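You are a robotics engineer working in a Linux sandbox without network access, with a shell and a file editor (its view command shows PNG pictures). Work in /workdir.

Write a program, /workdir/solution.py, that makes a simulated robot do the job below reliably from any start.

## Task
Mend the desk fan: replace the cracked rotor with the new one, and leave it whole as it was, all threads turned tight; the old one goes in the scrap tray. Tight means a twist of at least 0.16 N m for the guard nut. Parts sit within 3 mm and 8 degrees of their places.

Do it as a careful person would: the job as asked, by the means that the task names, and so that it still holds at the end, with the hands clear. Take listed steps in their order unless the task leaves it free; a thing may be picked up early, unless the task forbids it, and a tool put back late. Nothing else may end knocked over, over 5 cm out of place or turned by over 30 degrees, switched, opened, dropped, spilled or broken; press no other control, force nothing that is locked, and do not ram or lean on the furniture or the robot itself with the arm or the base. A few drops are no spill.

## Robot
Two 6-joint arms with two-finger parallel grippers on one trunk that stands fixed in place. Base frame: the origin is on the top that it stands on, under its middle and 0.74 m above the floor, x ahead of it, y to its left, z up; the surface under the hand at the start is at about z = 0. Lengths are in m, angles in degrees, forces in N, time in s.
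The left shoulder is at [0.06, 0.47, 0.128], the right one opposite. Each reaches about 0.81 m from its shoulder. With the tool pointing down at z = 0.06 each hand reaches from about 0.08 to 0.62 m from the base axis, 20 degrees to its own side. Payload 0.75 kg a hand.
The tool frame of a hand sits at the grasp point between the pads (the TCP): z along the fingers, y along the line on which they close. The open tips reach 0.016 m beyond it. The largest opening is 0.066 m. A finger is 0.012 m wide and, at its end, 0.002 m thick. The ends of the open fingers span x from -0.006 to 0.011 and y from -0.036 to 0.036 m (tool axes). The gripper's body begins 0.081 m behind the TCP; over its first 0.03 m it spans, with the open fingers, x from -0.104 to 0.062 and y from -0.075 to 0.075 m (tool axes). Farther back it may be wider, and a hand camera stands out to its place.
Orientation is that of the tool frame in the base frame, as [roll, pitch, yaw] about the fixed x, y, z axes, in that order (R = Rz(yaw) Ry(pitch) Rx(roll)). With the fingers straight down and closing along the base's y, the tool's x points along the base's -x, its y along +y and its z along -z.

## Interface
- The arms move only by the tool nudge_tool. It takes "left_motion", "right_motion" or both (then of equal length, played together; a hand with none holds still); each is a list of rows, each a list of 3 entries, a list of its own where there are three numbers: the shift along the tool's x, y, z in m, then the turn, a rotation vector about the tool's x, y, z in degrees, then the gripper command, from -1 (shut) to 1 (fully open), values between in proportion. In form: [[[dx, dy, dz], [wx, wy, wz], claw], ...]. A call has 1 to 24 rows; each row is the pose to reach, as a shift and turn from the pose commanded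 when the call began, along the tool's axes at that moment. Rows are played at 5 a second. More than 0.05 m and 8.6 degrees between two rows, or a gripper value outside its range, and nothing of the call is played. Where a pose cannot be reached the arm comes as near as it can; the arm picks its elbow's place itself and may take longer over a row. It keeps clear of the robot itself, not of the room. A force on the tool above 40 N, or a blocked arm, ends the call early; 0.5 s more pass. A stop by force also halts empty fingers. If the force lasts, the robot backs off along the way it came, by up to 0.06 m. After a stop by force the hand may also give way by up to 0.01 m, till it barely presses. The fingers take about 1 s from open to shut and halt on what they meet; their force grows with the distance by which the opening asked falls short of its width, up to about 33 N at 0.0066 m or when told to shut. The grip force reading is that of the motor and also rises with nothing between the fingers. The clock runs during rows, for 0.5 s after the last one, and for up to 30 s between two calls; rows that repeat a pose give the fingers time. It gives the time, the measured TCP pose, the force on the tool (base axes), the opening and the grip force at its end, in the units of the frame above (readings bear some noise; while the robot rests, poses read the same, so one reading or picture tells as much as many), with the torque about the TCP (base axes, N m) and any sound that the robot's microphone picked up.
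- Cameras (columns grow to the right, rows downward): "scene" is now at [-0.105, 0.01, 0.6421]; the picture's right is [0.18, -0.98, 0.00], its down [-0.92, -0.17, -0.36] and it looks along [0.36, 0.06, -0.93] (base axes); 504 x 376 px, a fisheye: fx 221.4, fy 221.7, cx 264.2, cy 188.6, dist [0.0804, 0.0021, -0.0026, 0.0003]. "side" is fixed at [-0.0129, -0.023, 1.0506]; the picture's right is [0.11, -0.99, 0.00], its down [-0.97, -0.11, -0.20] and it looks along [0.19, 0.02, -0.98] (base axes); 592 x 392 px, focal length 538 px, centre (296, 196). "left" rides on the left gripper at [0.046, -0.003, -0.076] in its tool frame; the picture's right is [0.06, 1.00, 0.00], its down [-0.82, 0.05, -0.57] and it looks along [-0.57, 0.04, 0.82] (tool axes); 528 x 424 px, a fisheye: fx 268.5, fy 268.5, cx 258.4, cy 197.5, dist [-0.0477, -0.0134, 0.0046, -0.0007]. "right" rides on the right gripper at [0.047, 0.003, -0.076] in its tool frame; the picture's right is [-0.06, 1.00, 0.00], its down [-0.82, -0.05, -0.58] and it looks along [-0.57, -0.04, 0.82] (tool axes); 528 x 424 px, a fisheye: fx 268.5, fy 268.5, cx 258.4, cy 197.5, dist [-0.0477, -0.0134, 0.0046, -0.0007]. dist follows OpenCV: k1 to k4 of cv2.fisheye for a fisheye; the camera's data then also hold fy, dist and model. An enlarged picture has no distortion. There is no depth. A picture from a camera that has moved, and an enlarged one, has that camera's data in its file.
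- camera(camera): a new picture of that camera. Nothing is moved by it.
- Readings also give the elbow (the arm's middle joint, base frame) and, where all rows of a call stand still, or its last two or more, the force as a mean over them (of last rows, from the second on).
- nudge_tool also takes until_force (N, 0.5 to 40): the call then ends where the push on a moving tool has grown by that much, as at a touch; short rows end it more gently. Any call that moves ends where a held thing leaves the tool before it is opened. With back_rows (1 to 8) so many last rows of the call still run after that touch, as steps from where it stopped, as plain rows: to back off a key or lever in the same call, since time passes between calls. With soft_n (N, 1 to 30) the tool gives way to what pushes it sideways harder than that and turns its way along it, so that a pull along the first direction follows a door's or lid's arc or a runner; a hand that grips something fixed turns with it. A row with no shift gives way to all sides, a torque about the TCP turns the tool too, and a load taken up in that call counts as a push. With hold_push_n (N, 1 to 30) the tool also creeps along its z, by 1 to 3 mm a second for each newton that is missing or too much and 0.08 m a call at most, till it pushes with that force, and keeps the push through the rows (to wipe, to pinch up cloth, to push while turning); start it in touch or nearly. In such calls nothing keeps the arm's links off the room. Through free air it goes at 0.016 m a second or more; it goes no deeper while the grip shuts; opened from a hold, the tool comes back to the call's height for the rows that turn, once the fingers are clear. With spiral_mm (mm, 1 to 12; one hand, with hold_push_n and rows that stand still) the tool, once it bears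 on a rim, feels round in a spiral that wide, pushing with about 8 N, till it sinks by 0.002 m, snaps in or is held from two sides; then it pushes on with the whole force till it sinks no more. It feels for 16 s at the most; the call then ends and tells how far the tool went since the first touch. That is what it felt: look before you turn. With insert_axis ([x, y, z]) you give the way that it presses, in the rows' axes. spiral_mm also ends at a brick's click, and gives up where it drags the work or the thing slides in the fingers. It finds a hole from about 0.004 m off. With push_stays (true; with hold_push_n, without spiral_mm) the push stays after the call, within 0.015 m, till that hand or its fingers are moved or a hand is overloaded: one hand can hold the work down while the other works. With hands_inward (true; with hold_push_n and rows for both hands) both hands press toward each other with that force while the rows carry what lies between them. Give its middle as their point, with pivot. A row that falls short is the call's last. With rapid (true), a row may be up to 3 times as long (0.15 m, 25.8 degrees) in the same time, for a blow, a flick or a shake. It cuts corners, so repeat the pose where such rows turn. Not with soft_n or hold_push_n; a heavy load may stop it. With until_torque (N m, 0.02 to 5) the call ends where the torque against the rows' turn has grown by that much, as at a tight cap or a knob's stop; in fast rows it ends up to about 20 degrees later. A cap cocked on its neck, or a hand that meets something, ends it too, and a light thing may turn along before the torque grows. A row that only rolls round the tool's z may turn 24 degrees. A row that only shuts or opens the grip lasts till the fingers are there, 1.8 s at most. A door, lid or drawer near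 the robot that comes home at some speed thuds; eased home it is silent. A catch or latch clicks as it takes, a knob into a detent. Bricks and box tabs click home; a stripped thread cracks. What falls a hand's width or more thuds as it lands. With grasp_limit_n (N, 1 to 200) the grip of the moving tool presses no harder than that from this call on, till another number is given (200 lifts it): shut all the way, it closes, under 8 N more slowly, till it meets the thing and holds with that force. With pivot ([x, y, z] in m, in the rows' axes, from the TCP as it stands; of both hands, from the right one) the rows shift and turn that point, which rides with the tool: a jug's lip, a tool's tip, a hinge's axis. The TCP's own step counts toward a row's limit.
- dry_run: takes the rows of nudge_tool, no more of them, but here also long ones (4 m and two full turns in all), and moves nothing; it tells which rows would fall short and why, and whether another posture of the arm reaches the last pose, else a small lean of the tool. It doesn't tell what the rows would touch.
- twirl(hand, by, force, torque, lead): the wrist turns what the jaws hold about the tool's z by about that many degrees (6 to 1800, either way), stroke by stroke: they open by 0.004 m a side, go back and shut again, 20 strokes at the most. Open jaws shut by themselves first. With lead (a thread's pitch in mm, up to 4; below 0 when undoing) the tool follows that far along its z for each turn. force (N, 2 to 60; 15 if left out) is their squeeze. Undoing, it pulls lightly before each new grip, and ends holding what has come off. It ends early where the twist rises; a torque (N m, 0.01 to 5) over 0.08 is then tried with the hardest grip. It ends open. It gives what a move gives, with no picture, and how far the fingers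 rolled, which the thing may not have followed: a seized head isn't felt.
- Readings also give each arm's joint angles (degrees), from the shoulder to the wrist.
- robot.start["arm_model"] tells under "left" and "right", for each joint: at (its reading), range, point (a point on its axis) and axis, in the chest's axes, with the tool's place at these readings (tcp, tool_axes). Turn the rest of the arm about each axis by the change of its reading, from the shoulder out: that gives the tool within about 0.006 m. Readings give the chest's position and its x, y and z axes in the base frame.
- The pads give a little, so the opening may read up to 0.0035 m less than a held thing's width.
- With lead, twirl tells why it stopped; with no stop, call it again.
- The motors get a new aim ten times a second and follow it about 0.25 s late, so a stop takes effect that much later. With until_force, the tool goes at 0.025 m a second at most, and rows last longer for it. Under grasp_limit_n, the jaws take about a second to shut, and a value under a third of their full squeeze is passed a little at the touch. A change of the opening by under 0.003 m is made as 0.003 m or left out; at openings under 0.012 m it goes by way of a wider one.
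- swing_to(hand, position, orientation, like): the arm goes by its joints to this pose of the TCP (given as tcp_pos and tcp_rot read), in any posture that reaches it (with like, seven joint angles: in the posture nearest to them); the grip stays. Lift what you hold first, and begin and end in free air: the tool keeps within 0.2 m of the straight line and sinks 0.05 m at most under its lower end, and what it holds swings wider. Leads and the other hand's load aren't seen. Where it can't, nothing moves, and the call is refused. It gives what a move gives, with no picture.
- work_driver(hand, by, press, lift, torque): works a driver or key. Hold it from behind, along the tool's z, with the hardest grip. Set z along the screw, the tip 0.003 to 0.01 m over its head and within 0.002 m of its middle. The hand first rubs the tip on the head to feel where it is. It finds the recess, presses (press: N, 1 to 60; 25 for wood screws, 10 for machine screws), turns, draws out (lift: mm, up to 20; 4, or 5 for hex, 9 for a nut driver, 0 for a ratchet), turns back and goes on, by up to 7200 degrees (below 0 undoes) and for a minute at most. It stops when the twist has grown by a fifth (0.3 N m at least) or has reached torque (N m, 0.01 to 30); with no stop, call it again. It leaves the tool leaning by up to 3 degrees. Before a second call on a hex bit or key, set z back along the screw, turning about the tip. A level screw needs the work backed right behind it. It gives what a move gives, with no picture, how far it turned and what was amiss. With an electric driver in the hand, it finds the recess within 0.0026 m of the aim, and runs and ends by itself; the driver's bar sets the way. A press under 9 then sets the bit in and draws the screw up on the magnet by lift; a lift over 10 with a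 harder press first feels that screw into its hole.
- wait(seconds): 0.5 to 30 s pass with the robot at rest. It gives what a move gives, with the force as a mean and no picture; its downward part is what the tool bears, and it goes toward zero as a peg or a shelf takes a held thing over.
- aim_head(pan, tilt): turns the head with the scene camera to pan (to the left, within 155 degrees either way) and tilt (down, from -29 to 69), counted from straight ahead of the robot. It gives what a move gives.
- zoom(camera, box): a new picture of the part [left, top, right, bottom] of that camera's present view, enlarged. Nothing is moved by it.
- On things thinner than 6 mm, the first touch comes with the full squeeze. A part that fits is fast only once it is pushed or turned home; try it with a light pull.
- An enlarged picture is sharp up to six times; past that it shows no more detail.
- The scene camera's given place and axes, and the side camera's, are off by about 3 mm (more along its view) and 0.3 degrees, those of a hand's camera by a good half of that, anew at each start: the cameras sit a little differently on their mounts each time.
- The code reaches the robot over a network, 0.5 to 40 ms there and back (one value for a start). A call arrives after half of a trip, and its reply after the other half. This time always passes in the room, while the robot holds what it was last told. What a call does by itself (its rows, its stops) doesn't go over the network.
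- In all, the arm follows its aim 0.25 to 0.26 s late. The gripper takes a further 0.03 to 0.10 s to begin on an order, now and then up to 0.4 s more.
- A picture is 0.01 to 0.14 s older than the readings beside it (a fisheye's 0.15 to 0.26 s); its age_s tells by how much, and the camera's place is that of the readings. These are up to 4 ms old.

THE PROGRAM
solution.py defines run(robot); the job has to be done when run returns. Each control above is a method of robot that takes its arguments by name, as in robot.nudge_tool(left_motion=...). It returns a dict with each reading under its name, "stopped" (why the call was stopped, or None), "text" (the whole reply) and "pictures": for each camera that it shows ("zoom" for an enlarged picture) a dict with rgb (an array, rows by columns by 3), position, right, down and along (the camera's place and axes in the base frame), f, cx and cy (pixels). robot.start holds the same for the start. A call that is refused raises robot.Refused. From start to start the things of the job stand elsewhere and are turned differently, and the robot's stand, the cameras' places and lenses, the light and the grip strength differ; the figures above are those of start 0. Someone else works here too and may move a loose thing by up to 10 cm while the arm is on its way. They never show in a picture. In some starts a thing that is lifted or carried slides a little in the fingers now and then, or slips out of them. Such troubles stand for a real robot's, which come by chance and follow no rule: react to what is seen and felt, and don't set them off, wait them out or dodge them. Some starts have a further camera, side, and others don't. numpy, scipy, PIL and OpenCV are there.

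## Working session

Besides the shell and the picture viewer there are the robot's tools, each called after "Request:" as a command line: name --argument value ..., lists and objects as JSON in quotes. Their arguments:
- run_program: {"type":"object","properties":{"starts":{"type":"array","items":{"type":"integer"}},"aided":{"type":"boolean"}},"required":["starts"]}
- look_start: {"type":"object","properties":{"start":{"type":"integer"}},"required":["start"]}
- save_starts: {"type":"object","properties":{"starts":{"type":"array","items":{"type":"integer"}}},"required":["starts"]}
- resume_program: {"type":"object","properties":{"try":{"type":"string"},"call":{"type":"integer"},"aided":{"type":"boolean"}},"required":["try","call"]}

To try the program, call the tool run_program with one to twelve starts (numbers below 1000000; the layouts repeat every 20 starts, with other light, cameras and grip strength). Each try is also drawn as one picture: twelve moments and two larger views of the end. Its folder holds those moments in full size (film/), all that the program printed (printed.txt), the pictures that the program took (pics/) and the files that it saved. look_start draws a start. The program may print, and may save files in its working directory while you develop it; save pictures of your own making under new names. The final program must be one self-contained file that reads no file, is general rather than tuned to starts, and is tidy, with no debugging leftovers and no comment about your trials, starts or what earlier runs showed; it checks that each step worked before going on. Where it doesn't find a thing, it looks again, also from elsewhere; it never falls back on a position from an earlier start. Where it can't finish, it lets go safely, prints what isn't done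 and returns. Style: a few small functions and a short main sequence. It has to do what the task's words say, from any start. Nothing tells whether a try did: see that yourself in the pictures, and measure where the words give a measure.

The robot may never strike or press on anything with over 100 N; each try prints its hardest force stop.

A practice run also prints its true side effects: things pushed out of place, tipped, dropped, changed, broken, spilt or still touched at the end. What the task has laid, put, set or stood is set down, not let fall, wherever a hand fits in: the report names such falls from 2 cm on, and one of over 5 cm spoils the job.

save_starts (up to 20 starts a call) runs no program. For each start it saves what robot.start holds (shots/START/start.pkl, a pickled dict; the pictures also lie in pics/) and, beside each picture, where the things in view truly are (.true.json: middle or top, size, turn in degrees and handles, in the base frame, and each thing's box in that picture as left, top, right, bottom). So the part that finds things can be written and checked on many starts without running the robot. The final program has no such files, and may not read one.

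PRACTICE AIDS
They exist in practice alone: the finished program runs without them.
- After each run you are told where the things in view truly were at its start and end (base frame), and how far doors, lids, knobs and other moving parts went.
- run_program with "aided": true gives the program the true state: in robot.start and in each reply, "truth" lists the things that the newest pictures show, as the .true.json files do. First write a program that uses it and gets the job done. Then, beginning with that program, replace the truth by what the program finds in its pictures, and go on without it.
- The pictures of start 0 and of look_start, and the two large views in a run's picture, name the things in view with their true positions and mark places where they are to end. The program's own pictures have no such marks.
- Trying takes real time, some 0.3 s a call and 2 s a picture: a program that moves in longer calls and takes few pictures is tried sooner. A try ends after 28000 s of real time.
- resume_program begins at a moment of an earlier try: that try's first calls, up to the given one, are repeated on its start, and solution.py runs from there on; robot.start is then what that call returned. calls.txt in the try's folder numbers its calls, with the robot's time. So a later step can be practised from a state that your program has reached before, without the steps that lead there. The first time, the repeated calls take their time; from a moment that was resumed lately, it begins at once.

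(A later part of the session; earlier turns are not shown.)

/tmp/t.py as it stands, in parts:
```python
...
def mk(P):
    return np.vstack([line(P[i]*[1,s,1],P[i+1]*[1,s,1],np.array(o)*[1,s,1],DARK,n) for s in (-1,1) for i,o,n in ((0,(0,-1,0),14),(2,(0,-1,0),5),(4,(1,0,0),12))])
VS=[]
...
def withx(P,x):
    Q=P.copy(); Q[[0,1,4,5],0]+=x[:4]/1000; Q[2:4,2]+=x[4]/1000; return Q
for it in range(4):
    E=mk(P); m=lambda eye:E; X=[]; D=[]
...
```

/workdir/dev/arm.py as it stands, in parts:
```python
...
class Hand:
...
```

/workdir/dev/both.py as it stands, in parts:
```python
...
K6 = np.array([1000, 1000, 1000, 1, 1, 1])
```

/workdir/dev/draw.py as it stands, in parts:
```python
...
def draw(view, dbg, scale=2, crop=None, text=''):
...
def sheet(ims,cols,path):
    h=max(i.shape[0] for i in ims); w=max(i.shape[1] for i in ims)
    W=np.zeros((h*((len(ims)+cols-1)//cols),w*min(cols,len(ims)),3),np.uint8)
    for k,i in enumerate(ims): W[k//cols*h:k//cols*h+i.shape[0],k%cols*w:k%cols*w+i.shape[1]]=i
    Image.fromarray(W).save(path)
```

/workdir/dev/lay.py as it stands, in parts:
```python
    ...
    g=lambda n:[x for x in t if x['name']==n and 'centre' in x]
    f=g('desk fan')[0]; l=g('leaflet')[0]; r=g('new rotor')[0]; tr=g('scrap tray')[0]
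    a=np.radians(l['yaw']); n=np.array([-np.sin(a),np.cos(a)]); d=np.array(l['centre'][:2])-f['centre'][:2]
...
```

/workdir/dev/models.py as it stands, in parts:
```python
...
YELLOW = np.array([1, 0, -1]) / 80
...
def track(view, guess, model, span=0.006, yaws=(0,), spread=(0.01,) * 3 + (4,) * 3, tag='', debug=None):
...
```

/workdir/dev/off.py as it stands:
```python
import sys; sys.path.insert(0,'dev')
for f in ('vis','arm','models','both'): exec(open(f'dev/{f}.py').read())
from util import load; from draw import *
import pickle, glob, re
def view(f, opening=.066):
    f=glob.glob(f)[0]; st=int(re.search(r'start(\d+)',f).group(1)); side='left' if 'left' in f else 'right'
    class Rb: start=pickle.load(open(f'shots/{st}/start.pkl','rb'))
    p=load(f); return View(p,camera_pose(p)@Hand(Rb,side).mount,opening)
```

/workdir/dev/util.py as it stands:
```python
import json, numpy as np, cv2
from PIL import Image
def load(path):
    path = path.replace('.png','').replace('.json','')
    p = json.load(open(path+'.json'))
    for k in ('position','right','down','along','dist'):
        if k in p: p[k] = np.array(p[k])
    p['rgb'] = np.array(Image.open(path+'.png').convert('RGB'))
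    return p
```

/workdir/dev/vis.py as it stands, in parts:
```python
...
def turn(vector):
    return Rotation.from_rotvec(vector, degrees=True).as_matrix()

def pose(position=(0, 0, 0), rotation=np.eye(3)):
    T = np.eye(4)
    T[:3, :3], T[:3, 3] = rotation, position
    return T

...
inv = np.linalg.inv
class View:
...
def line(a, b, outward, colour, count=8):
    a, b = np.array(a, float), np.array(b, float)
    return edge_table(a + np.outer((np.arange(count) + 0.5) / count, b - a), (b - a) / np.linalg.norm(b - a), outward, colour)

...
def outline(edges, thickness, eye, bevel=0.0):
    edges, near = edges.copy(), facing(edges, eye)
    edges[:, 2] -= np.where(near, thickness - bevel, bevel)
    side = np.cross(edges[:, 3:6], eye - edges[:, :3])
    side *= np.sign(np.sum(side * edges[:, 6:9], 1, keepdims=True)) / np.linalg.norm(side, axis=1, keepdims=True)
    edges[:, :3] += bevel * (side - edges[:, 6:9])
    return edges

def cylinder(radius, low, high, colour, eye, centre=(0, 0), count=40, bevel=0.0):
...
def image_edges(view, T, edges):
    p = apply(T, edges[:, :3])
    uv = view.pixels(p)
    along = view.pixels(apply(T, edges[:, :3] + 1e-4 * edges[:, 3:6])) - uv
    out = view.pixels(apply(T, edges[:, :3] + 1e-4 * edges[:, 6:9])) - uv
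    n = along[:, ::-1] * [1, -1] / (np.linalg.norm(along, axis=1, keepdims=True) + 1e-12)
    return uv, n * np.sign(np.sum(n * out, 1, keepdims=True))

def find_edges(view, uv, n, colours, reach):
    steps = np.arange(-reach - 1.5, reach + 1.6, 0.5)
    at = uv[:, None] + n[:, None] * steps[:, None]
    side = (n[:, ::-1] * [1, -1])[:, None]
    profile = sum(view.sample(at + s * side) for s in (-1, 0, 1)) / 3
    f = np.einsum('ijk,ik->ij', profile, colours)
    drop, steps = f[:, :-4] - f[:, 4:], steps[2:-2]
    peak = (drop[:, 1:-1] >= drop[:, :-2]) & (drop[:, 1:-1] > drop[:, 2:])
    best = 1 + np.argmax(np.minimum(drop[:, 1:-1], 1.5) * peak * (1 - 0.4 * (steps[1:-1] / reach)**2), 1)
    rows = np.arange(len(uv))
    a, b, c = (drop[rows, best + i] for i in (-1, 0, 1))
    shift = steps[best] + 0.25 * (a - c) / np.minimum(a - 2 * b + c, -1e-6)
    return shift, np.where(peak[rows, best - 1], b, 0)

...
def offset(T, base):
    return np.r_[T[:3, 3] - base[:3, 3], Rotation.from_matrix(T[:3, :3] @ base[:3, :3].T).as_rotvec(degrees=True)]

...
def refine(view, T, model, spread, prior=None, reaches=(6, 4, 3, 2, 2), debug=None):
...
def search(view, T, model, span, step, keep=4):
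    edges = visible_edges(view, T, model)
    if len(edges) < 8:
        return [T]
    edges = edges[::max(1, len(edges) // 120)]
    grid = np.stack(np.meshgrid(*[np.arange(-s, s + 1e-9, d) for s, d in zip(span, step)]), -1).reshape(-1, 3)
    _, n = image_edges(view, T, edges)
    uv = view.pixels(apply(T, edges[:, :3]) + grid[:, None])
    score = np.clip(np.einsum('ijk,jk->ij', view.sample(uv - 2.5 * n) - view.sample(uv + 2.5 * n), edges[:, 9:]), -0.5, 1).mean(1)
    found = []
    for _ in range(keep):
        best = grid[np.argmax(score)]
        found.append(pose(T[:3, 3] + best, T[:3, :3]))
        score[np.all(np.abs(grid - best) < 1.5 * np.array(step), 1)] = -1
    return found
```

```bash
cd /workdir; sed -i 's/^for it in range(4):/for it in range(1):/' /tmp/t.py; cat >> /tmp/t.py <<'E'
P=np.array([[-.0015,.033,.013],[-.011,.033,-.045],[.0,.033,.016],[.007,.033,.016],[.0085,.035,.013],[.017,.043,-.018]])
v,T=VS[1]; uv,n=image_edges(v,T,mk(P)); print(np.c_[uv,n,image_edges(v,T,mk(withx(P,np.array([1,1,1,1,0.]))))[0]-uv][[0,13,14,19,24,30]])
print(np.median([d['shift'] for d in D],0).round(1)[:31]); print(np.median([d['strength'] for d in D],0).round(1)[:31])
sheet([draw(VS[i][0],D[i],2,(0,100,528,300),str(i)) for i in (3,39)],2,'/tmp/a.png')
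E
python3 /tmp/t.py | tail -9
```

```text
  0.1  0.1  0.1  0.1  0.1  0.2 -1.4 -1.4 -1.4 -1.5 -1.5  1.2  1.1  1.   0.8  0.6  0.5  0.3  0.1 -0.2 -0.4 -0.6 -0.9]
[[173.7513 176.5528   0.9459   0.3245  -0.5549  -2.2288]
 [137.3875 310.9478   0.9816   0.191   -1.4633  -1.953 ]
 [175.7528 164.5583   0.9744  -0.2246   0.       0.    ]
 [162.7667 151.4341  -0.3391  -0.9407  -0.56    -2.3966]
 [140.0998 159.865   -0.3584  -0.9336  -0.7407  -2.6595]
 [106.076  173.5688  -0.3895  -0.921   -1.0477  -3.016 ]]
[-0.2 -0.3 -0.2 -0.1 -0.1 -0.   0.1  0.1  0.2  0.2  0.4  0.4  0.6  0.6 -1.5 -1.5 -1.5 -1.5 -1.5  1.3  1.3  1.1  0.9  0.7  0.4  0.3  0.2 -0.1 -0.3 -0.5 -0.8]
[1.3 1.3 1.3 1.2 1.4 1.3 1.3 1.4 1.4 1.4 1.4 1.6 1.9 1.9 1.2 1.1 1.1 1.1 1.1 1.  0.9 1.  1.  1.  1.  1.  1.1 1.1 1.1 1.1 1.1]
```

View /tmp/a.png

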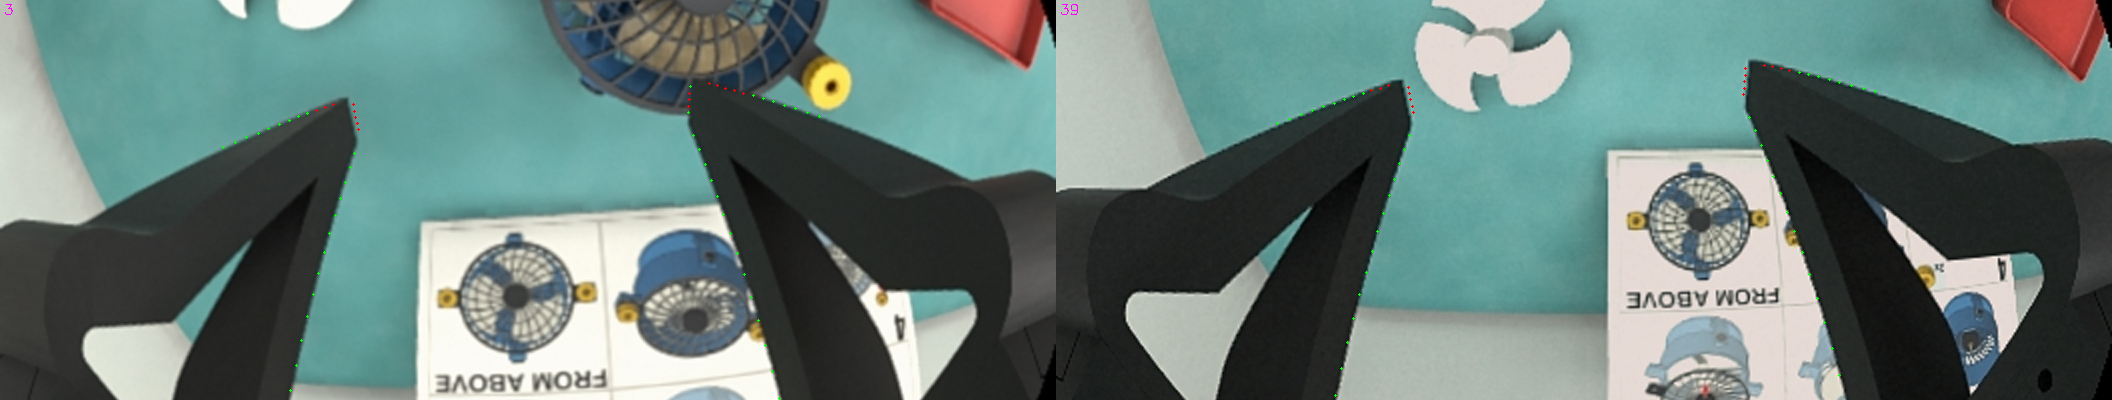

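```bash
cd /workdir; cat > /tmp/t.py <<'E'
exec(open('dev/off.py').read())
import io,contextlib
DARK=-np.array([0,1,0])/70
P=np.array([[-1.3,33,13.5],[-11.1,33,-43],[0,33,16.3],[7,33,16.3],[9.6,35.2,14],[17,43,-16]])/1000
E=np.vstack([line(P[i]*[1,s,1],P[i+1]*[1,s,1],np.array(o)*[1,s,1],DARK,n) for s in (-1,1) for i,o,n in ((0,(0,-1,0),14),(2,(0,-1,0),5),(4,(1,0,0),12))])
X=[];D=[];FF={}
for st in range(0,20):
  for side in ('left','right'):
    s=pickle.load(open(f'shots/{st}/start.pkl','rb'))
    class Rb: start=s
    H=Hand(Rb,side); v,T=View(s['pictures'][side]),H.at
    d={}; F,q=refine(v,T,lambda e:E,(.003,)*3+(.05,)*3,T,(14,10,6,4,3,2),d); X.append(np.r_[offset(inv(T)@F,np.eye(4))*K6,q]); D.append(d); FF[st,side]=inv(T)@F
X=np.array(X); print(X.mean(0).round(2),X.std(0).round(2),X[:,6].min(),(d['sd']*K6).round(2)); print(np.median([d['miss'] for d in D],0).round(1)[:31]); print(X[:4].round(2))
m=lambda eye: cylinder(.01305,.005,.015,YELLOW,eye)
for f in sorted(glob.glob('runs/029*/pics/*_right.png'))[1:]+sorted(glob.glob('runs/030*/pics/*_right.png'))[-3:]+glob.glob('runs/027*/pics/462_right.png'):
    v=view(f,.0248)
    with contextlib.redirect_stdout(io.StringIO()): N=track(v,v.tool@pose([0,0,.021],turn([180,0,0])),m,.002,spread=(.004,)*3+(.1,)*3)
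    print(f[5:8],(inv(v.tool)@N)[:3,3]*1000,(inv(v.tool@FF[1,'right'])@N)[:3,3]*1000)
E
python3 /tmp/t.py
```

```text
[ 0.04 -0.29 -0.13  0.    0.    0.    0.92] [1.34 1.15 1.8  0.01 0.   0.01 0.07] 0.7741935483870968 [0.09 0.08 0.3  0.05 0.05 0.05]
[-0.1 -0.  -0.1 -0.   0.  -0.   0.   0.   0.1  0.1  0.1  0.1  0.2  0.2 -0.  -0.  -0.  -0.2 -0.1  0.2  0.2  0.1  0.1  0.1  0.   0.   0.  -0.  -0.1 -0.1 -0.1]
[[-2.35  1.28  1.96 -0.01  0.    0.01  0.92]
 [ 0.48 -1.26  3.21  0.01  0.   -0.    0.84]
 [ 0.43 -1.31  1.4  -0.01 -0.    0.02  0.98]
 [-1.5   0.71 -1.06  0.01  0.   -0.01  0.84]]
029 [-1.7336  0.5543 22.6044] [-0.2377 -0.1516 23.6605]
029 [-1.0254  0.4505 21.0655] [ 0.4706 -0.2556 22.1216]
029 [-1.1762  0.4895 21.1663] [ 0.3198 -0.2165 22.2223]
029 [-1.6542  0.4416 21.1899] [-0.1582 -0.2645 22.246 ]
029 [-2.0375  0.3729 20.9267] [-0.5415 -0.3333 21.9827]
029 [-2.0041  0.4522 21.0431] [-0.5082 -0.254  22.0992]
029 [-2.3853  0.5111 20.6196] [-0.8893 -0.1952 21.6756]
029 [-2.1806  0.3607 20.2249] [-0.6846 -0.3456 21.281 ]
029 [-3.3613  0.1638 19.5164] [-1.8652 -0.5428 20.5725]
030 [-1.4778 -5.4481 18.8955] [ 0.0191 -6.1546 19.9527]
030 [-1.6174  4.0045 21.05  ] [-0.1219  3.2984 22.1054]
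030 [-1.8539  4.4926 20.9971] [-0.3586  3.7865 22.0524]
027 [-2.1544  0.4938 22.9208] [-0.6585 -0.2121 23.9768]
```

```bash
cd /workdir
df -h . | tail -1; du -sh runs; python3 - <<'E'
import pickle,numpy as np
np.set_printoptions(precision=4,suppress=True,linewidth=200)
s=pickle.load(open('shots/1/start.pkl','rb')); m=s['arm_model']['right']
P=np.array(m['point']); print(P,np.array(m['axis']),m['at'],m['tcp'],np.linalg.norm(np.diff(np.vstack([P,m['tcp']]),axis=0),axis=1))
E
sed -n '/^def run/,$p' runs/016_start1/solution.py; sed -n '/^def run/,$p' runs/019_start1/solution.py; cut -c1-250 runs/019_start1/printed.txt | tail -22
```

```text
/dev/vda        252G  1.7G   80G   3% /
183M	runs
[[ 0.06   -0.47   -0.048 ]
 [ 0.06   -0.47    0.    ]
 [ 0.06   -0.47    0.    ]
 [ 0.1401 -0.3267  0.2581]
 [ 0.2343 -0.1583  0.3107]
 [ 0.2813 -0.0741  0.337 ]
 [ 0.2806 -0.0753  0.2323]] [[ 0.      0.      1.    ]
 [-0.8728  0.488   0.    ]
 [ 0.      0.      0.    ]
 [-0.8728  0.488   0.    ]
 [ 0.4708  0.8421  0.263 ]
 [-0.873   0.4878  0.0008]
 [-0.007  -0.0109 -0.9999]] [60.79, 21.23, 0.0, 53.52, 0.05, 105.99, 60.72] [0.28, -0.0763, 0.1373] [0.048  0.     0.3059 0.2    0.1    0.1047 0.095 ]
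def run(robot):
    L, R = resumed(robot, 1)
    R.go(up(R.aim, .05))
    v = R.look()
    t = truth(R.seen, 'desk fan')[0]
    fan0 = pose([*t['centre'][:2], 0.099], turn([0, 0, t['yaw']]))
    a = 180 - t['yaw']
    hold = lambda fan, back: fan @ pose(rotation=turn([0, 0, a])) @ pose([.0735, 0, -.004 - .016 + back], hand_down(-90, -40)) @ pose([0, 0, -.016])
    R.go(hold(fan0, .06)); R.grip(.045)
    fan = locate(R.look(), fan0, housing_edges)
    R.settle(hold(fan, .03))
    fan = locate(R.look(), fan, housing_edges)
    R.grip(.016)
    R.settle(hold(fan, .0))
    R.look(); R.grip(0); tell(R, 'hold'); R.look()
    robot.aim_head(pan=0, tilt=50)
    pull = lambda fan, z: fan @ pose(rotation=turn([0, 0, a])) @ pose([0, 0, z], hand_down(90, -20)) @ pose([0, 0, -.016])
    L.go(pull(fan0, .05)); L.grip(.05); tell(L, 'above')
    fan = locate(L.look(), fan0, housing_edges)
    L.settle(pull(fan, .01))
    fan = locate(L.look(), fan, housing_edges)
    L.settle(pull(fan, -.020))
    L.grip(0); tell(L, 'rotor'); L.look()
    s = View(robot.camera(camera='scene')['pictures']['scene']); u, v = s.pixels(fan0[:3, 3] + [0, 0, .07])
    robot.zoom(camera='scene', box=[int(u-80), int(v-80), int(u+80), int(v+80)])
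    robot.camera(camera='side')
    R.take(L.reply)
    L0, R0 = L.at, R.at
    for i in range(14):
        keep = np.array([1, 1, 0, 1, 1, 1]) * .7
        TL = moved(L.aim, offset(L0, L.at) * keep + [0, 0, .006 * (L.force[2] > -33), 0, 0, 0])
        TR = moved(R.aim, offset(R0, R.at) * keep - [0, 0, .008 * (R.force[2] < 30), 0, 0, 0])
        r = both(L, R, TL, TR)
        s = robot.camera(camera='left')
        k = [1000, 1000, 1000, 1, 1, 1]
        print(i, (offset(L.at, L0) * k).round(1), L.force, L.opening, '|', (offset(R.at, R0) * k).round(1), R.force, R.opening, r.get('sound'), [(t['centre'][2], t['tilt']) for t in truth(s, 'cracked rotor') + truth(s, 'desk fan')])
        if r['stopped'] or L.at[2, 3] - L0[2, 3] > .015: break
    R.look()
def run(robot):
    L, R = resumed(robot, 1)
    L0, R0 = L.at, R.at
    print(yielding(L, UP) * K6, yielding(R, UP) * K6)
    for i in range(16):
        keep = np.array([0, 0, 0, 1, 1, 1]) * .5
        fl, fr = min(34, 3 * i), min(24, 6 + 5 * i)
        dl = L.force - [0, 0, -fl]; dr = R.force - [0, 0, fr]
        dl[0] *= .2; dr[0] *= .2
        TL = moved(L.aim, offset(L0, L.at) * keep + .7 * yielding(L, dl))
        TR = moved(R.aim, offset(R0, R.at) * keep + .5 * yielding(R, dr))
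        r = both(L, R, TL, TR)
        s = robot.camera(camera='left')
        print(i, (offset(L.at, L0) * K6).round(1), L.force, L.opening, '|', (offset(R.at, R0) * K6).round(1), R.force, R.opening, r.get('sound'), [(t['centre'][2], t['tilt']) for t in truth(s, 'cracked rotor') + truth(s, 'desk fan')])
        if r['stopped'] or L.at[2, 3] - L0[2, 3] > .015: break
    R.look()
[ 0.1978 -0.5817  2.4505 -0.2965 -0.1235  0.0261] [ 0.3627  0.6336  2.2125  0.2876 -0.1127 -0.0557]
0 [ 0.   0.1  0.1  0.   0.1 -0. ] [-6.7  3.1 -0.4] 0.0324 | [0.  0.  0.  0.1 0.1 0.1] [ 0.3 -0.5 -0.3] 0.004 None [(0.078, 0), (0.053, 0)]
1 [-0.2  0.4  0.1  0.2  0.1 -0.1] [  5.1 -13.6   6.2] 0.0324 | [-0.2  0.2 -0.1  0.1  0.1  0.2] [-1.2 -5.4  9. ] 0.004 None [(0.078, 0), (0.053, 0)]
2 [-0.2 -0.8  0.5 -0.1 -0.3 -0.5] [ 3.3  2.7 -4.9] 0.0324 | [-0.2  0.1 -0.1 -0.1  0.3 -0.1] [-2.6 -1.  13.8] 0.004 None [(0.078, 0), (0.053, 0)]
3 [-0.3 -1.   0.6 -0.1 -0.3 -0.6] [ -8.7  13.5 -16.5] 0.0324 | [-0.2  0.1 -0.2 -0.1  0.4 -0.1] [-2.8 -2.1 18. ] 0.004 None [(0.078, 0), (0.053, 0)]
4 [-0.1  0.2  0.8  0.2  0.1 -0. ] [ -7.5   1.6 -13.3] 0.0324 | [-0.3  0.2 -0.3 -0.3 -0.1  0. ] [-2.8 -7.1 23. ] 0.004 None [(0.078, 0), (0.053, 0)]
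5 [-0.3  0.7  0.8  0.4  0.1  0.1] [ -2.6  -2.1 -12.4] 0.0324 | [-0.1  0.1 -0.4 -0.2 -0.2  0.6] [-0.3 -3.  28. ] 0.004 None [(0.078, 0), (0.053, 0)]
6 [-0.5  0.6  1.   0.4  0.1  0.1] [ -4.2   5.  -16.5] 0.0324 | [-0.4  0.1 -0.4 -0.2 -0.2  0.6] [ 0.4  5.3 24.8] 0.004 None [(0.078, 1), (0.053, 1)]
7 [-0.7  0.6  1.4  0.4  0.1 -0.1] [ -7.3   2.8 -21.8] 0.0324 | [-0.9  0.  -0.5 -0.2 -0.   0.3] [ 4.2  7.  24.5] 0.004 None [(0.078, 1), (0.054, 1)]
8 [-0.9  0.5  1.6  0.3 -0.  -0.3] [  7.3 -17.  -12.9] 0.0324 | [-1.1  0.1 -0.5 -0.1 -0.   0.1] [ 2.6 -0.5 22.3] 0.004 None [(0.079, 1), (0.054, 1)]
9 [  4.3 -12.8  39.6  -5.6  -2.5  -0.4] [ -2.8  11.2 -14.3] 0.0324 | [ 0.8  0.2 -0.6 -0.   0.1 -0.4] [ 0.7 -2.2 24.8] 0.004 None [(0.116, 3), (0.053, 0)]
```

```bash
mkdir -p /workdir/src; cd /workdir/src; cat > 1_geometry.py <<'E'
"""Mends a desk fan: nuts and guard off, cracked rotor to the scrap tray, new rotor on, guard and nuts back.

Poses are 4 x 4 matrices in the base frame; lengths are in m, angles in degrees. The fan's frame has its origin in
the top face of the seated guard and its x axis through the two studs. Parts are found by colour with the scene
camera and measured by fitting their outlines. The arms read a little off, so each hand measures a part again with
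its own camera, close up, before it touches it.
"""
from collections import namedtuple

import cv2
import numpy as np
from numpy.linalg import inv, norm
from scipy.spatial.transform import Rotation


class Trouble(Exception):
    """A step did not work out."""


# ---------------------------------------------------------------- Poses

UP = np.array([0.0, 0.0, 1.0])


def turn(vector):
    return Rotation.from_rotvec(vector, degrees=True).as_matrix()


def turn_of(rotation):
    return Rotation.from_matrix(rotation).as_rotvec(degrees=True)


def pose(position=(0, 0, 0), rotation=np.eye(3)):
    T = np.eye(4)
    T[:3, :3], T[:3, 3] = rotation, position
    return T


def spin(yaw):
    return pose(rotation=turn(UP * yaw))


def above(T, height):
    return pose(UP * height) @ T


def apply(T, points):
    return np.asarray(points) @ T[:3, :3].T + T[:3, 3]


def moved(T, step):
    return pose(T[:3, 3] + step[:3], turn(step[3:]) @ T[:3, :3])


def offset(T, start):
    """The shift and turn, in base axes, that lead from start to T."""
    return np.r_[T[:3, 3] - start[:3, 3], turn_of(T[:3, :3] @ start[:3, :3].T)]


def bearing(vector):
    return np.degrees(np.arctan2(vector[1], vector[0]))


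def wrapped(angle, period=360):
    return (angle + period / 2) % period - period / 2


def apart(A, B):
    return norm(A[:2, 3] - B[:2, 3])


def tilt_of(T):
    return np.degrees(np.arccos(np.clip(T[2, 2], -1, 1)))


def hand_down(yaw, lean=0.0):
    """A tool that points down, with its camera opposite to yaw and leaning back to that side."""
    return spin(yaw) @ pose(rotation=turn([0, 180 - lean, 0]))


E
cat > 2_vision.py <<'E'
# ---------------------------------------------------------------- Pictures

def is_mat(r, g, b):
    return (g > 1.2 * r) & (g > 40) & (b < 1.13 * g) & (b > 0.75 * g)


class View:
    """A picture with its camera, white-balanced on the mat; hand is the one that carries the camera."""

    def __init__(self, picture, hand=None, gain=None):
        self.eye = np.array(picture['position'])
        self.axes = np.array([picture['right'], picture['down'], picture['along']])
        self.focal = np.array([picture['f'], picture.get('fy', picture['f'])])
        self.centre = np.array([picture['cx'], picture['cy']])
        self.fisheye = picture['dist'] if picture.get('model') == 'fisheye' else None
        self.hand = hand
        if hand:
            self.tool, self.opening = hand.at, hand.opening
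            self.eye = self.eye + hand.at[:3, :3] @ hand.camera_error
        rgb = picture['rgb'].astype(np.float32)
        if gain is None:
            mat = rgb[is_mat(*rgb.transpose(2, 0, 1))]
            gain = [105, 165, 160] / np.median(mat, 0) if len(mat) > 500 else np.ones(3)
        self.gain = gain
        self.rgb = (rgb * gain).astype(np.float32)
        self.size = np.array(rgb.shape[1::-1])

    def bent(self, angle):
        return angle * np.polyval([*self.fisheye[::-1], 1], angle**2)

    def pixels(self, points):
        q = (np.asarray(points) - self.eye) @ self.axes.T
        if self.fisheye is None:
            return self.centre + self.focal * q[..., :2] / np.maximum(q[..., 2:], 1e-6)
        r = norm(q[..., :2], axis=-1, keepdims=True) + 1e-12
        return self.centre + self.focal * q[..., :2] / r * self.bent(np.arctan2(r, q[..., 2:]))

    def sample(self, pixels):
        uv = np.asarray(pixels, np.float32)
        return cv2.remap(self.rgb, uv[..., 0], uv[..., 1], cv2.INTER_LINEAR, borderMode=cv2.BORDER_REPLICATE)

    def shows(self, points):
        """Which points are in the picture and not behind the fingers."""
        uv = self.pixels(points)
        inside = np.all((uv > 4) & (uv < self.size - 5), -1)
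        if not self.hand:
            return inside
        if self.fisheye is not None:
            inside &= norm(uv - self.centre, axis=-1) < 0.93 * self.focal[0]
        eye = apply(inv(self.tool), self.eye)
        ray = apply(inv(self.tool), points) - eye
        slope = ray / np.maximum(-ray[..., :1], 1e-6)
        front, back = eye + slope * (eye[0] - 0.006), eye + slope * (eye[0] + 0.009)
        outside = np.maximum(np.abs(front[..., 1]) - self.opening / 2, 0)
        finger = (np.abs(back[..., 1]) > self.opening / 2 - 0.002) & (front[..., 2] < np.maximum(0.025 - 0.8 * outside, -0.005))
        return inside & ~finger & (front[..., 2] > -0.062)


CELL = 0.003
TABLE = np.stack(np.meshgrid(np.arange(0.0, 0.68, CELL), np.arange(-0.56, 0.56, CELL), [0.0], indexing='ij'), -1)[:, :, 0]


def plan_view(view, colour, level):
    """Where that colour is seen on a level plane, as a mask over TABLE."""
    points = TABLE + UP * level
    return (colour(*view.sample(view.pixels(points)).transpose(2, 0, 1)) & view.shows(points)).astype(np.uint8)


def blobs(view, part, level):
    """The middles of the patches that have the part's colour and about its size."""
    mask = cv2.morphologyEx(plan_view(view, part.colour, level), cv2.MORPH_OPEN, np.ones((3, 3)))
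    grown = cv2.dilate(mask, np.ones((part.gap, part.gap)))
    count, labels = cv2.connectedComponents(grown)
    patches = [TABLE[(labels == i) & (mask > 0)][:, :2] for i in range(1, count)]
    return [(p.min(0) + p.max(0)) / 2 for p in patches if 0.6 < np.ptp(p, axis=0).max() / part.size < 1.6]


# ---------------------------------------------------------------- Outlines of the parts
# An outline is a table of edge points: position, tangent, outward direction and the colour step across the edge.

GREY, YELLOW, BLUE = np.array([0.6, 0, -1]) / 45, np.array([1, 0, -1]) / 80, np.array([0, -1, 1]) / 35
REDDISH, BRIGHT, DARK = np.array([1, 0, 0]) / 70, np.array([0.3, 0.3, 0.4]) / 50, np.array([0, -1, 0]) / 70
STUD = 0.09


def edge_table(points, tangents, outward, colour):
    return np.hstack([points, *(np.broadcast_to(c, points.shape) for c in (tangents, outward, colour))])


def circle(radius, z, colour, count, side=1):
    a = (np.arange(count) + 0.5) * 2 * np.pi / count
    outward = np.stack([np.cos(a), np.sin(a), 0 * a], 1)
    return edge_table(outward * radius + UP * z, np.cross(UP, outward), side * outward, colour)


def line(a, b, outward, colour, count):
    a, along = np.array(a), np.subtract(b, a)
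    return edge_table(a + np.outer((np.arange(count) + 0.5) / count, along), along / norm(along), outward, colour)


def facing(edges, eye):
    return np.sum(edges[:, 6:9] * (eye - edges[:, :3]), 1) > 0


def slab(edges, thickness, eye, bevel=0.0):
    """The silhouette of a plate with these top edges: of a side that faces the eye, the lower edge shows."""
    edges = edges.copy()
    edges[:, 2] -= np.where(facing(edges, eye), thickness - bevel, bevel)
    side = np.cross(edges[:, 3:6], eye - edges[:, :3])
    side *= np.sign(np.sum(side * edges[:, 6:9], 1, keepdims=True)) / norm(side, axis=1, keepdims=True)
    edges[:, :3] += bevel * (side - edges[:, 6:9])
    return edges


def lugs(z, colour):
    ends = [line((0.1022 * s, -0.01, z), (0.1022 * s, 0.01, z), (s, 0, 0), colour, 7) for s in (-1, 1)]
    sides = [line((0.081 * s, 0.0119 * t, z), (0.1 * s, 0.0119 * t, z), (0, t, 0), colour, 7) for s in (-1, 1) for t in (-1, 1)]
    return np.vstack(ends + sides)


def nut_edges(eye):
    return slab(circle(0.01305, 0.015, YELLOW, 48), 0.01, eye)


def guard_edges(eye):
    rim = circle(0.075, 0, GREY, 120)
    return slab(np.vstack([rim[np.abs(rim[:, 1]) > 0.016], circle(0.0704, 0, GREY, 100, -1), lugs(0, GREY)]), 0.004, eye)


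def housing_edges(eye):
    rim, inner = circle(0.0753, -0.004, BLUE, 120), circle(0.0716, -0.004, BRIGHT, 100, -1)
    rim[facing(rim, eye), 9:] = BRIGHT
    return np.vstack([rim[np.abs(rim[:, 1]) > 0.016], inner[facing(inner, eye)], slab(lugs(-0.004, BLUE), 0.008, eye, 0.0015)])


def blade_edges():
    """The three blades' borders, from knots of radius (mm), angle and height (mm)."""
    knots = np.array([(20, -27.6, 0.6), (34, -28.7, 0.6), (48, -27, 0.7), (61.5, -21.4, 0.9), (64.4, 12, 6),
                      (64.3, 43, 10.1), (57.3, 73.3, 13.8), (45, 62.5, 13.3), (33, 54.4, 13.3), (20, 48.2, 13)])
    borders = []
    for first, t in ((0, np.linspace(0.2, 0.85, 9)), (3, np.linspace(0.15, 0.97, 22)), (6, np.linspace(0.05, 0.75, 9))):
        curve = np.polyfit(np.linspace(0, 1, 4), knots[first:first + 4], 3)[::-1]
        r, a, z = np.polynomial.polynomial.polyval([t, t + 0.001], curve)
        for b in np.radians([a, a + 120, a + 240]):
            p, q = np.stack([r * np.cos(b), r * np.sin(b), z], -1) / 1000
            along = (q - p) / norm(q - p, axis=1, keepdims=True)
            borders.append(edge_table(p, along, np.cross(along, UP), REDDISH))
    return np.vstack(borders)


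def tray_edges(eye):
    sides = [(turn(UP * a)[:, 0], turn(UP * a)[:, 1]) for a in (0, 90, 180, 270)]
    rim = [line(0.09 * n - 0.07 * t + 0.03 * UP, 0.09 * n + 0.07 * t + 0.03 * UP, n, REDDISH - BRIGHT, 20) for n, t in sides]
    return slab(np.vstack(rim), 0.03, eye)


BLADES = blade_edges()
FINGERS = np.vstack([line(np.multiply(a, (1, s, 1)), np.multiply(b, (1, s, 1)), np.multiply(outward, (1, s, 1)), DARK, count)
                     for s in (-1, 1) for a, b, outward, count in (
                         ((-0.0013, 0.033, 0.0135), (-0.0111, 0.033, -0.043), (0, -1, 0), 14),
                         ((0.0, 0.033, 0.0163), (0.007, 0.033, 0.0163), (0, -1, 0), 5),
                         ((0.0096, 0.0352, 0.014), (0.017, 0.043, -0.016), (1, 0, 0), 12))])

# size, gap: of its coloured patch (m) and of the gaps in it (cells); period: of its symmetry, 0 if round;
# rest: height of its origin on the mat; grip: height of the TCP over its origin; width: between the fingers
Part = namedtuple('Part', 'name edges colour size gap period rest grip width', defaults=(0.0, 0.0, 0.0))
NUT = Part('nut', nut_edges, lambda r, g, b: (r > b + 55) & (g > b + 40) & (b < 0.6 * r), 0.026, 1, 0, 0.0, 0.0215, 0.0248)
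GUARD = Part('guard', guard_edges, lambda r, g, b: (g < 125) & (np.abs(b - r) < 22), 0.036, 1, 180, 0.004, 0.020, 0.0344)
NEW_ROTOR = Part('new rotor', lambda eye: BLADES, lambda r, g, b: (r > 165) & (np.abs(r - b) < 35), 0.125, 3, 120, 0.0, 0.033, 0.0324)
OLD_ROTOR = NEW_ROTOR._replace(name='cracked rotor', colour=lambda r, g, b: (r > b + 12) & (g > b + 8) & (b > 0.45 * r))
HOUSING = Part('fan', housing_edges, lambda r, g, b: (b > g + 15) & (b > r + 35), 0.16, 9, 180, 0.099)
COVERED_FAN = HOUSING._replace(edges=guard_edges)
TRAY = Part('scrap tray', tray_edges, lambda r, g, b: r > g + 50, 0.19, 3, 90)


def behind(part, disc, radius):
    """The part without the edges that a disc hides; disc is its pose in the part's frame."""
    def edges(eye):
        table = part.edges(eye)
        a, b = apply(inv(disc), eye), apply(inv(disc), table[:, :3])
        crossing = a + (b - a) * a[2] / (a[2] - b[:, 2:])
        return table[(norm(crossing, axis=1) > radius) | (b[:, 2] > 0)]
    return part._replace(edges=edges)


def about_stud(part, x):
    """The part with its origin moved to the stud at x."""
    return part._replace(edges=lambda eye: part.edges(eye + (x, 0, 0)) - np.r_[x, np.zeros(11)])


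# ---------------------------------------------------------------- Fitting outlines to a picture

def seen_edges(view, T, outline):
    """The visible edge points, with their pixels and their outward normals in the picture."""
    edges = outline(apply(inv(T), view.eye))
    edges = edges[view.shows(apply(T, edges[:, :3]))]
    uv, along, out = (view.pixels(apply(T, edges[:, :3] + 1e-4 * d)) for d in (0, edges[:, 3:6], edges[:, 6:9]))
    normals = (along - uv)[:, ::-1] * [1, -1] / (norm(along - uv, axis=1, keepdims=True) + 1e-12)
    return edges, uv, normals * np.sign(np.sum(normals * (out - uv), 1, keepdims=True))


def nearest_steps(view, uv, normals, colours, reach):
    """How far along each normal the expected colour step lies (px), and how strong it is."""
    steps = np.arange(-reach - 1.5, reach + 1.6, 0.5)
    across, along = uv[:, None] + normals[:, None] * steps[:, None], (normals[:, ::-1] * [1, -1])[:, None]
    profile = np.einsum('ijk,ik->ij', sum(view.sample(across + s * along) for s in (-1, 0, 1)) / 3, colours)
    drop, steps = profile[:, :-4] - profile[:, 4:], steps[2:-2]
    peak = (drop[:, 1:-1] >= drop[:, :-2]) & (drop[:, 1:-1] > drop[:, 2:])
    best = 1 + np.argmax(np.minimum(drop[:, 1:-1], 1.5) * peak * (1 - 0.4 * (steps[1:-1] / reach)**2), 1)
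    rows = np.arange(len(uv))
    a, b, c = (drop[rows, best + i] for i in (-1, 0, 1))
    return steps[best] + 0.25 * (a - c) / np.minimum(a - 2 * b + c, -1e-6), b * peak[rows, best - 1]


def refine(view, T, outline, spread, prior, reaches=(8, 6, 4, 3, 2, 2)):
    """The pose near T whose outline fits best, held to prior within spread, and the share of it that fits."""
    trust = 1 / np.asarray(spread)**2
    for reach in reaches:
        edges, uv, normals = seen_edges(view, T, outline)
        if len(edges) < 12:
            return T, 0.0
        shift, strength = nearest_steps(view, uv, normals, edges[:, 9:], reach)
        J = np.stack([np.sum((view.pixels(apply(moved(T, step), edges[:, :3])) - uv) * normals, 1) / step.sum()
                      for step in np.diag([1e-4] * 3 + [0.05] * 3)], 1)
        x = np.zeros(6)
        for scale in np.geomspace(reach, max(0.5, reach / 4), 6):
            weight = np.clip(2 * strength - 0.3, 0, 1) / (1 + ((shift - J @ x) / scale)**2)**2
            x = np.linalg.solve(J.T * weight @ J + np.diag(trust), J.T * weight @ shift - trust * offset(T, prior))
        T = moved(T, x)
    DEBUG.update(uv=uv, n=normals, shift=shift, miss=shift - J @ x, strength=strength, edges=edges, sd=np.sqrt(np.diag(inv(J.T * weight @ J + np.diag(trust)))))  #DEV
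    return T, np.mean((np.abs(shift - J @ x) < 1) & (strength > 0.25))


def best_shift(view, T, outline, span):
    """The level shift of T, up to span, that lays its outline best on the picture: (score, pose)."""
    edges, _, normals = seen_edges(view, T, outline)
    if len(edges) < 12:
        return -1.0, T
    edges, normals = edges[::1 + len(edges) // 120], normals[::1 + len(edges) // 120]
    steps = np.linspace(-span, span, 1 + 2 * int(np.ceil(span * view.focal[0] / (3 * norm(T[:3, 3] - view.eye)))))
    shifts = np.stack(np.meshgrid(steps, steps, [0.0]), -1).reshape(-1, 3)
    uv = view.pixels(apply(T, edges[:, :3]) + shifts[:, None])
    contrast = np.einsum('ijk,jk->ij', view.sample(uv - 2 * normals) - view.sample(uv + 2 * normals), edges[:, 9:])
    scores = np.clip(contrast, -0.5, 1).mean(1)
    return scores.max(), pose(shifts[scores.argmax()]) @ T


def fit(view, part, guess, span, yaw_span=0, rise=0.006, tilt=3.0):
    """The part's pose within about span, yaw_span, rise and tilt of guess, and the quality of the fit (0 to 1)."""
    yaws = np.arange(-yaw_span, yaw_span + 1, 6) if part.period else [0]
    starts = [best_shift(view, above(guess, z) @ spin(yaw), part.edges, span) for yaw in yaws for z in (-rise, 0, rise)]
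    spread = [span, span, rise] + ([tilt, tilt, 4] if part.period else [0.1] * 3)
    fits = [refine(view, T, part.edges, spread, pose(guess[:3, 3], T[:3, :3])) for _, T in sorted(starts, key=lambda s: -s[0])[:6]]
    log_fit(view, part, guess, fits, spread)  #DEV
    return max(fits, key=lambda found: found[1])


E
cat > ../dev/hooks.py <<'E'
DEBUG = {}
K6 = np.array([1000, 1000, 1000, 1, 1, 1])
np.set_printoptions(precision=4, suppress=True, linewidth=200)
FITS = []
QUIET = False
def f1(x): return '[' + ' '.join('%.1f' % v for v in x) + ']'
def log(*a):
    if not QUIET: print('%4d %5.0f' % (TAPE.n, TAPE.time) if 'TAPE' in globals() else '', *a)
def log_fit(view, part, guess, fits, spread):
    T, q = max(fits, key=lambda f: f[1]); DEBUG.clear()
    refine(view, T, part.edges, spread, T, (2,))
    FITS.append((TAPE.n if 'TAPE' in globals() else 0, part.name, view, dict(DEBUG), T, q))
    log('  fit', part.name, 'q %.2f' % q, 'n', len(DEBUG.get('uv', [])), 'd', f1(offset(T, guess) * K6), 'sd', f1(DEBUG.get('sd', np.zeros(6)) * K6), 'at', f1(T[:3, 3] * 1000), 'yaw %.0f tilt %.1f' % (bearing(T[:, 0]), tilt_of(T)))
E
cat > ../dev/off.py <<'E'
import sys, pickle, glob, re, json, time; sys.path.insert(0,'/workdir/dev')
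for f in sorted(glob.glob('/workdir/src/*.py')) + ['/workdir/dev/hooks.py']: exec(compile(open(f).read(), f, 'exec'))
from util import load; from draw import *
def start(i): return pickle.load(open(f'/workdir/shots/{i}/start.pkl','rb'))
def things(i): return json.load(open(glob.glob(f'/workdir/shots/{i}/pics/*scene.true.json')[0]))['things']
E
cd /workdir; cat > /tmp/t.py <<'E'
exec(open('dev/off.py').read())
ims=[]
for i in range(20):
    v=View(start(i)['pictures']['scene']); t=things(i); g=lambda n:np.array([x for x in t if x['name']==n and 'centre' in x][0]['centre'][:2])
    out=''
    for part,n,lv in ((HOUSING,'desk fan',.075),(NEW_ROTOR,'new rotor',.01),(TRAY,'scrap tray',.015),(NUT,'guard nut',.11),(GUARD,'fan guard',.11),(OLD_ROTOR,'cracked rotor',.075)):
        b=blobs(v,part,lv); out+=f'  {n[-6:]} {len(b)} '+(f1(min((p-g(n) for p in b),key=norm)*1000) if b else '-')
    print(i,out)
    if i<12:
        im=np.clip(v.sample(v.pixels(TABLE)),0,255).astype(np.uint8); m=im//3
        for c,col in ((is_mat,(0,90,0)),(HOUSING.colour,(0,0,255)),(NEW_ROTOR.colour,(255,255,255)),(TRAY.colour,(255,0,0)),(OLD_ROTOR.colour,(160,100,0)),(NUT.colour,(255,255,0)),(GUARD.colour,(255,0,255))): m[plan_view(v,c,0)>0]=col
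        ims+= [im[::-1,::-1],m[::-1,::-1]]
sheet(ims,4,'/tmp/a.png')
E
python3 /tmp/t.py
```

```text
0   sk fan 2 [-56.0 8.5]   rotor 3 [-1.5 4.0]  p tray 1 [6.5 9.5]  rd nut 3 [1.5 3.5]   guard 3 [202.0 13.0]   rotor 1 [-5.5 3.0]
1   sk fan 1 [-62.5 6.0]   rotor 2 [4.5 -1.0]  p tray 1 [10.0 9.5]  rd nut 3 [3.5 1.5]   guard 1 [-272.5 546.0]   rotor 5 [-14.5 1.5]
2   sk fan 1 [-59.0 13.0]   rotor 1 [5.5 5.0]  p tray 1 [4.5 10.5]  rd nut 3 [1.5 5.0]   guard 3 [136.0 -35.0]   rotor 2 [-9.0 6.5]
3   sk fan 1 [-45.0 7.0]   rotor 1 [10.5 2.5]  p tray 1 [12.5 6.5]  rd nut 3 [7.5 1.0]   guard 3 [198.0 -53.0]   rotor 2 [8.5 12.0]
4   sk fan 1 [-61.0 10.5]   rotor 1 [10.0 5.5]  p tray 1 [5.5 8.5]  rd nut 3 [2.0 6.0]   guard 2 [146.0 58.5]   rotor 3 [3.0 0.5]
5   sk fan 1 [-56.0 4.0]   rotor 1 [2.0 -4.0]  p tray 1 [9.0 1.0]  rd nut 2 [3.5 -3.5]   guard 1 [299.5 -383.0]   rotor 2 [177.0 -176.5]
6   sk fan 1 [-56.5 16.5]   rotor 1 [3.0 7.5]  p tray 1 [12.0 10.0]  rd nut 3 [6.5 3.5]   guard 3 [-46.0 9.0]   rotor 3 [-12.5 0.0]
7   sk fan 2 [-62.5 1.0]   rotor 1 [3.0 -0.5]  p tray 1 [8.0 5.0]  rd nut 3 [2.0 1.0]   guard 2 [87.5 -207.5]   rotor 2 [2.5 0.0]
8   sk fan 1 [-57.5 1.0]   rotor 1 [6.0 7.5]  p tray 1 [14.0 12.0]  rd nut 3 [7.5 4.0]   guard 3 [-5.0 -56.0]   rotor 3 [1.5 2.0]
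9   sk fan 1 [-69.5 0.5]   rotor 1 [-5.0 0.5]  p tray 1 [2.5 4.0]  rd nut 2 [-2.5 -2.0]   guard 0 -   rotor 2 [0.5 23.0]
10   sk fan 1 [-64.5 1.0]   rotor 1 [-1.0 1.5]  p tray 1 [7.0 6.5]  rd nut 3 [-0.5 1.0]   guard 4 [-30.0 -50.0]   rotor 4 [-3.5 1.5]
11   sk fan 1 [-63.5 -5.5]   rotor 1 [7.0 0.0]  p tray 1 [8.0 3.0]  rd nut 2 [2.5 0.0]   guard 2 [170.5 -7.0]   rotor 1 [5.5 5.5]
12   sk fan 1 [-57.0 9.0]   rotor 1 [9.0 -4.5]  p tray 1 [9.5 4.0]  rd nut 3 [5.5 2.5]   guard 4 [133.5 -69.0]   rotor 4 [8.5 12.5]
13   sk fan 1 [-58.5 8.5]   rotor 1 [2.5 0.0]  p tray 1 [5.5 8.5]  rd nut 3 [2.5 2.5]   guard 2 [157.5 49.0]   rotor 2 [-4.0 3.0]
14   sk fan 1 [-65.5 1.5]   rotor 2 [2.0 3.0]  p tray 1 [8.5 3.0]  rd nut 3 [2.5 -1.5]   guard 2 [-14.5 63.0]   rotor 3 [-5.0 -1.0]
15   sk fan 1 [-61.5 4.5]   rotor 1 [3.0 -2.0]  p tray 1 [5.0 3.0]  rd nut 3 [0.5 -4.0]   guard 2 [-55.5 -24.0]   rotor 4 [-5.5 -2.5]
16   sk fan 1 [-61.5 4.0]   rotor 2 [2.0 5.0]  p tray 1 [14.5 14.5]  rd nut 3 [3.5 5.0]   guard 3 [69.0 11.5]   rotor 3 [10.0 16.5]
17   sk fan 1 [-64.5 4.0]   rotor 1 [-1.0 -4.5]  p tray 1 [3.0 2.0]  rd nut 3 [-3.5 -2.0]   guard 0 -   rotor 2 [-5.0 -4.5]
18   sk fan 1 [-58.0 8.5]   rotor 1 [-0.5 3.0]  p tray 1 [8.0 12.0]  rd nut 3 [3.5 3.0]   guard 0 -   rotor 2 [-5.0 5.0]
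19   sk fan 1 [-69.5 -4.5]   rotor 1 [-1.5 -0.5]  p tray 1 [4.5 4.0]  rd nut 3 [0.0 -1.0]   guard 2 [35.5 -21.0]   rotor 4 [2.5 15.0]
```

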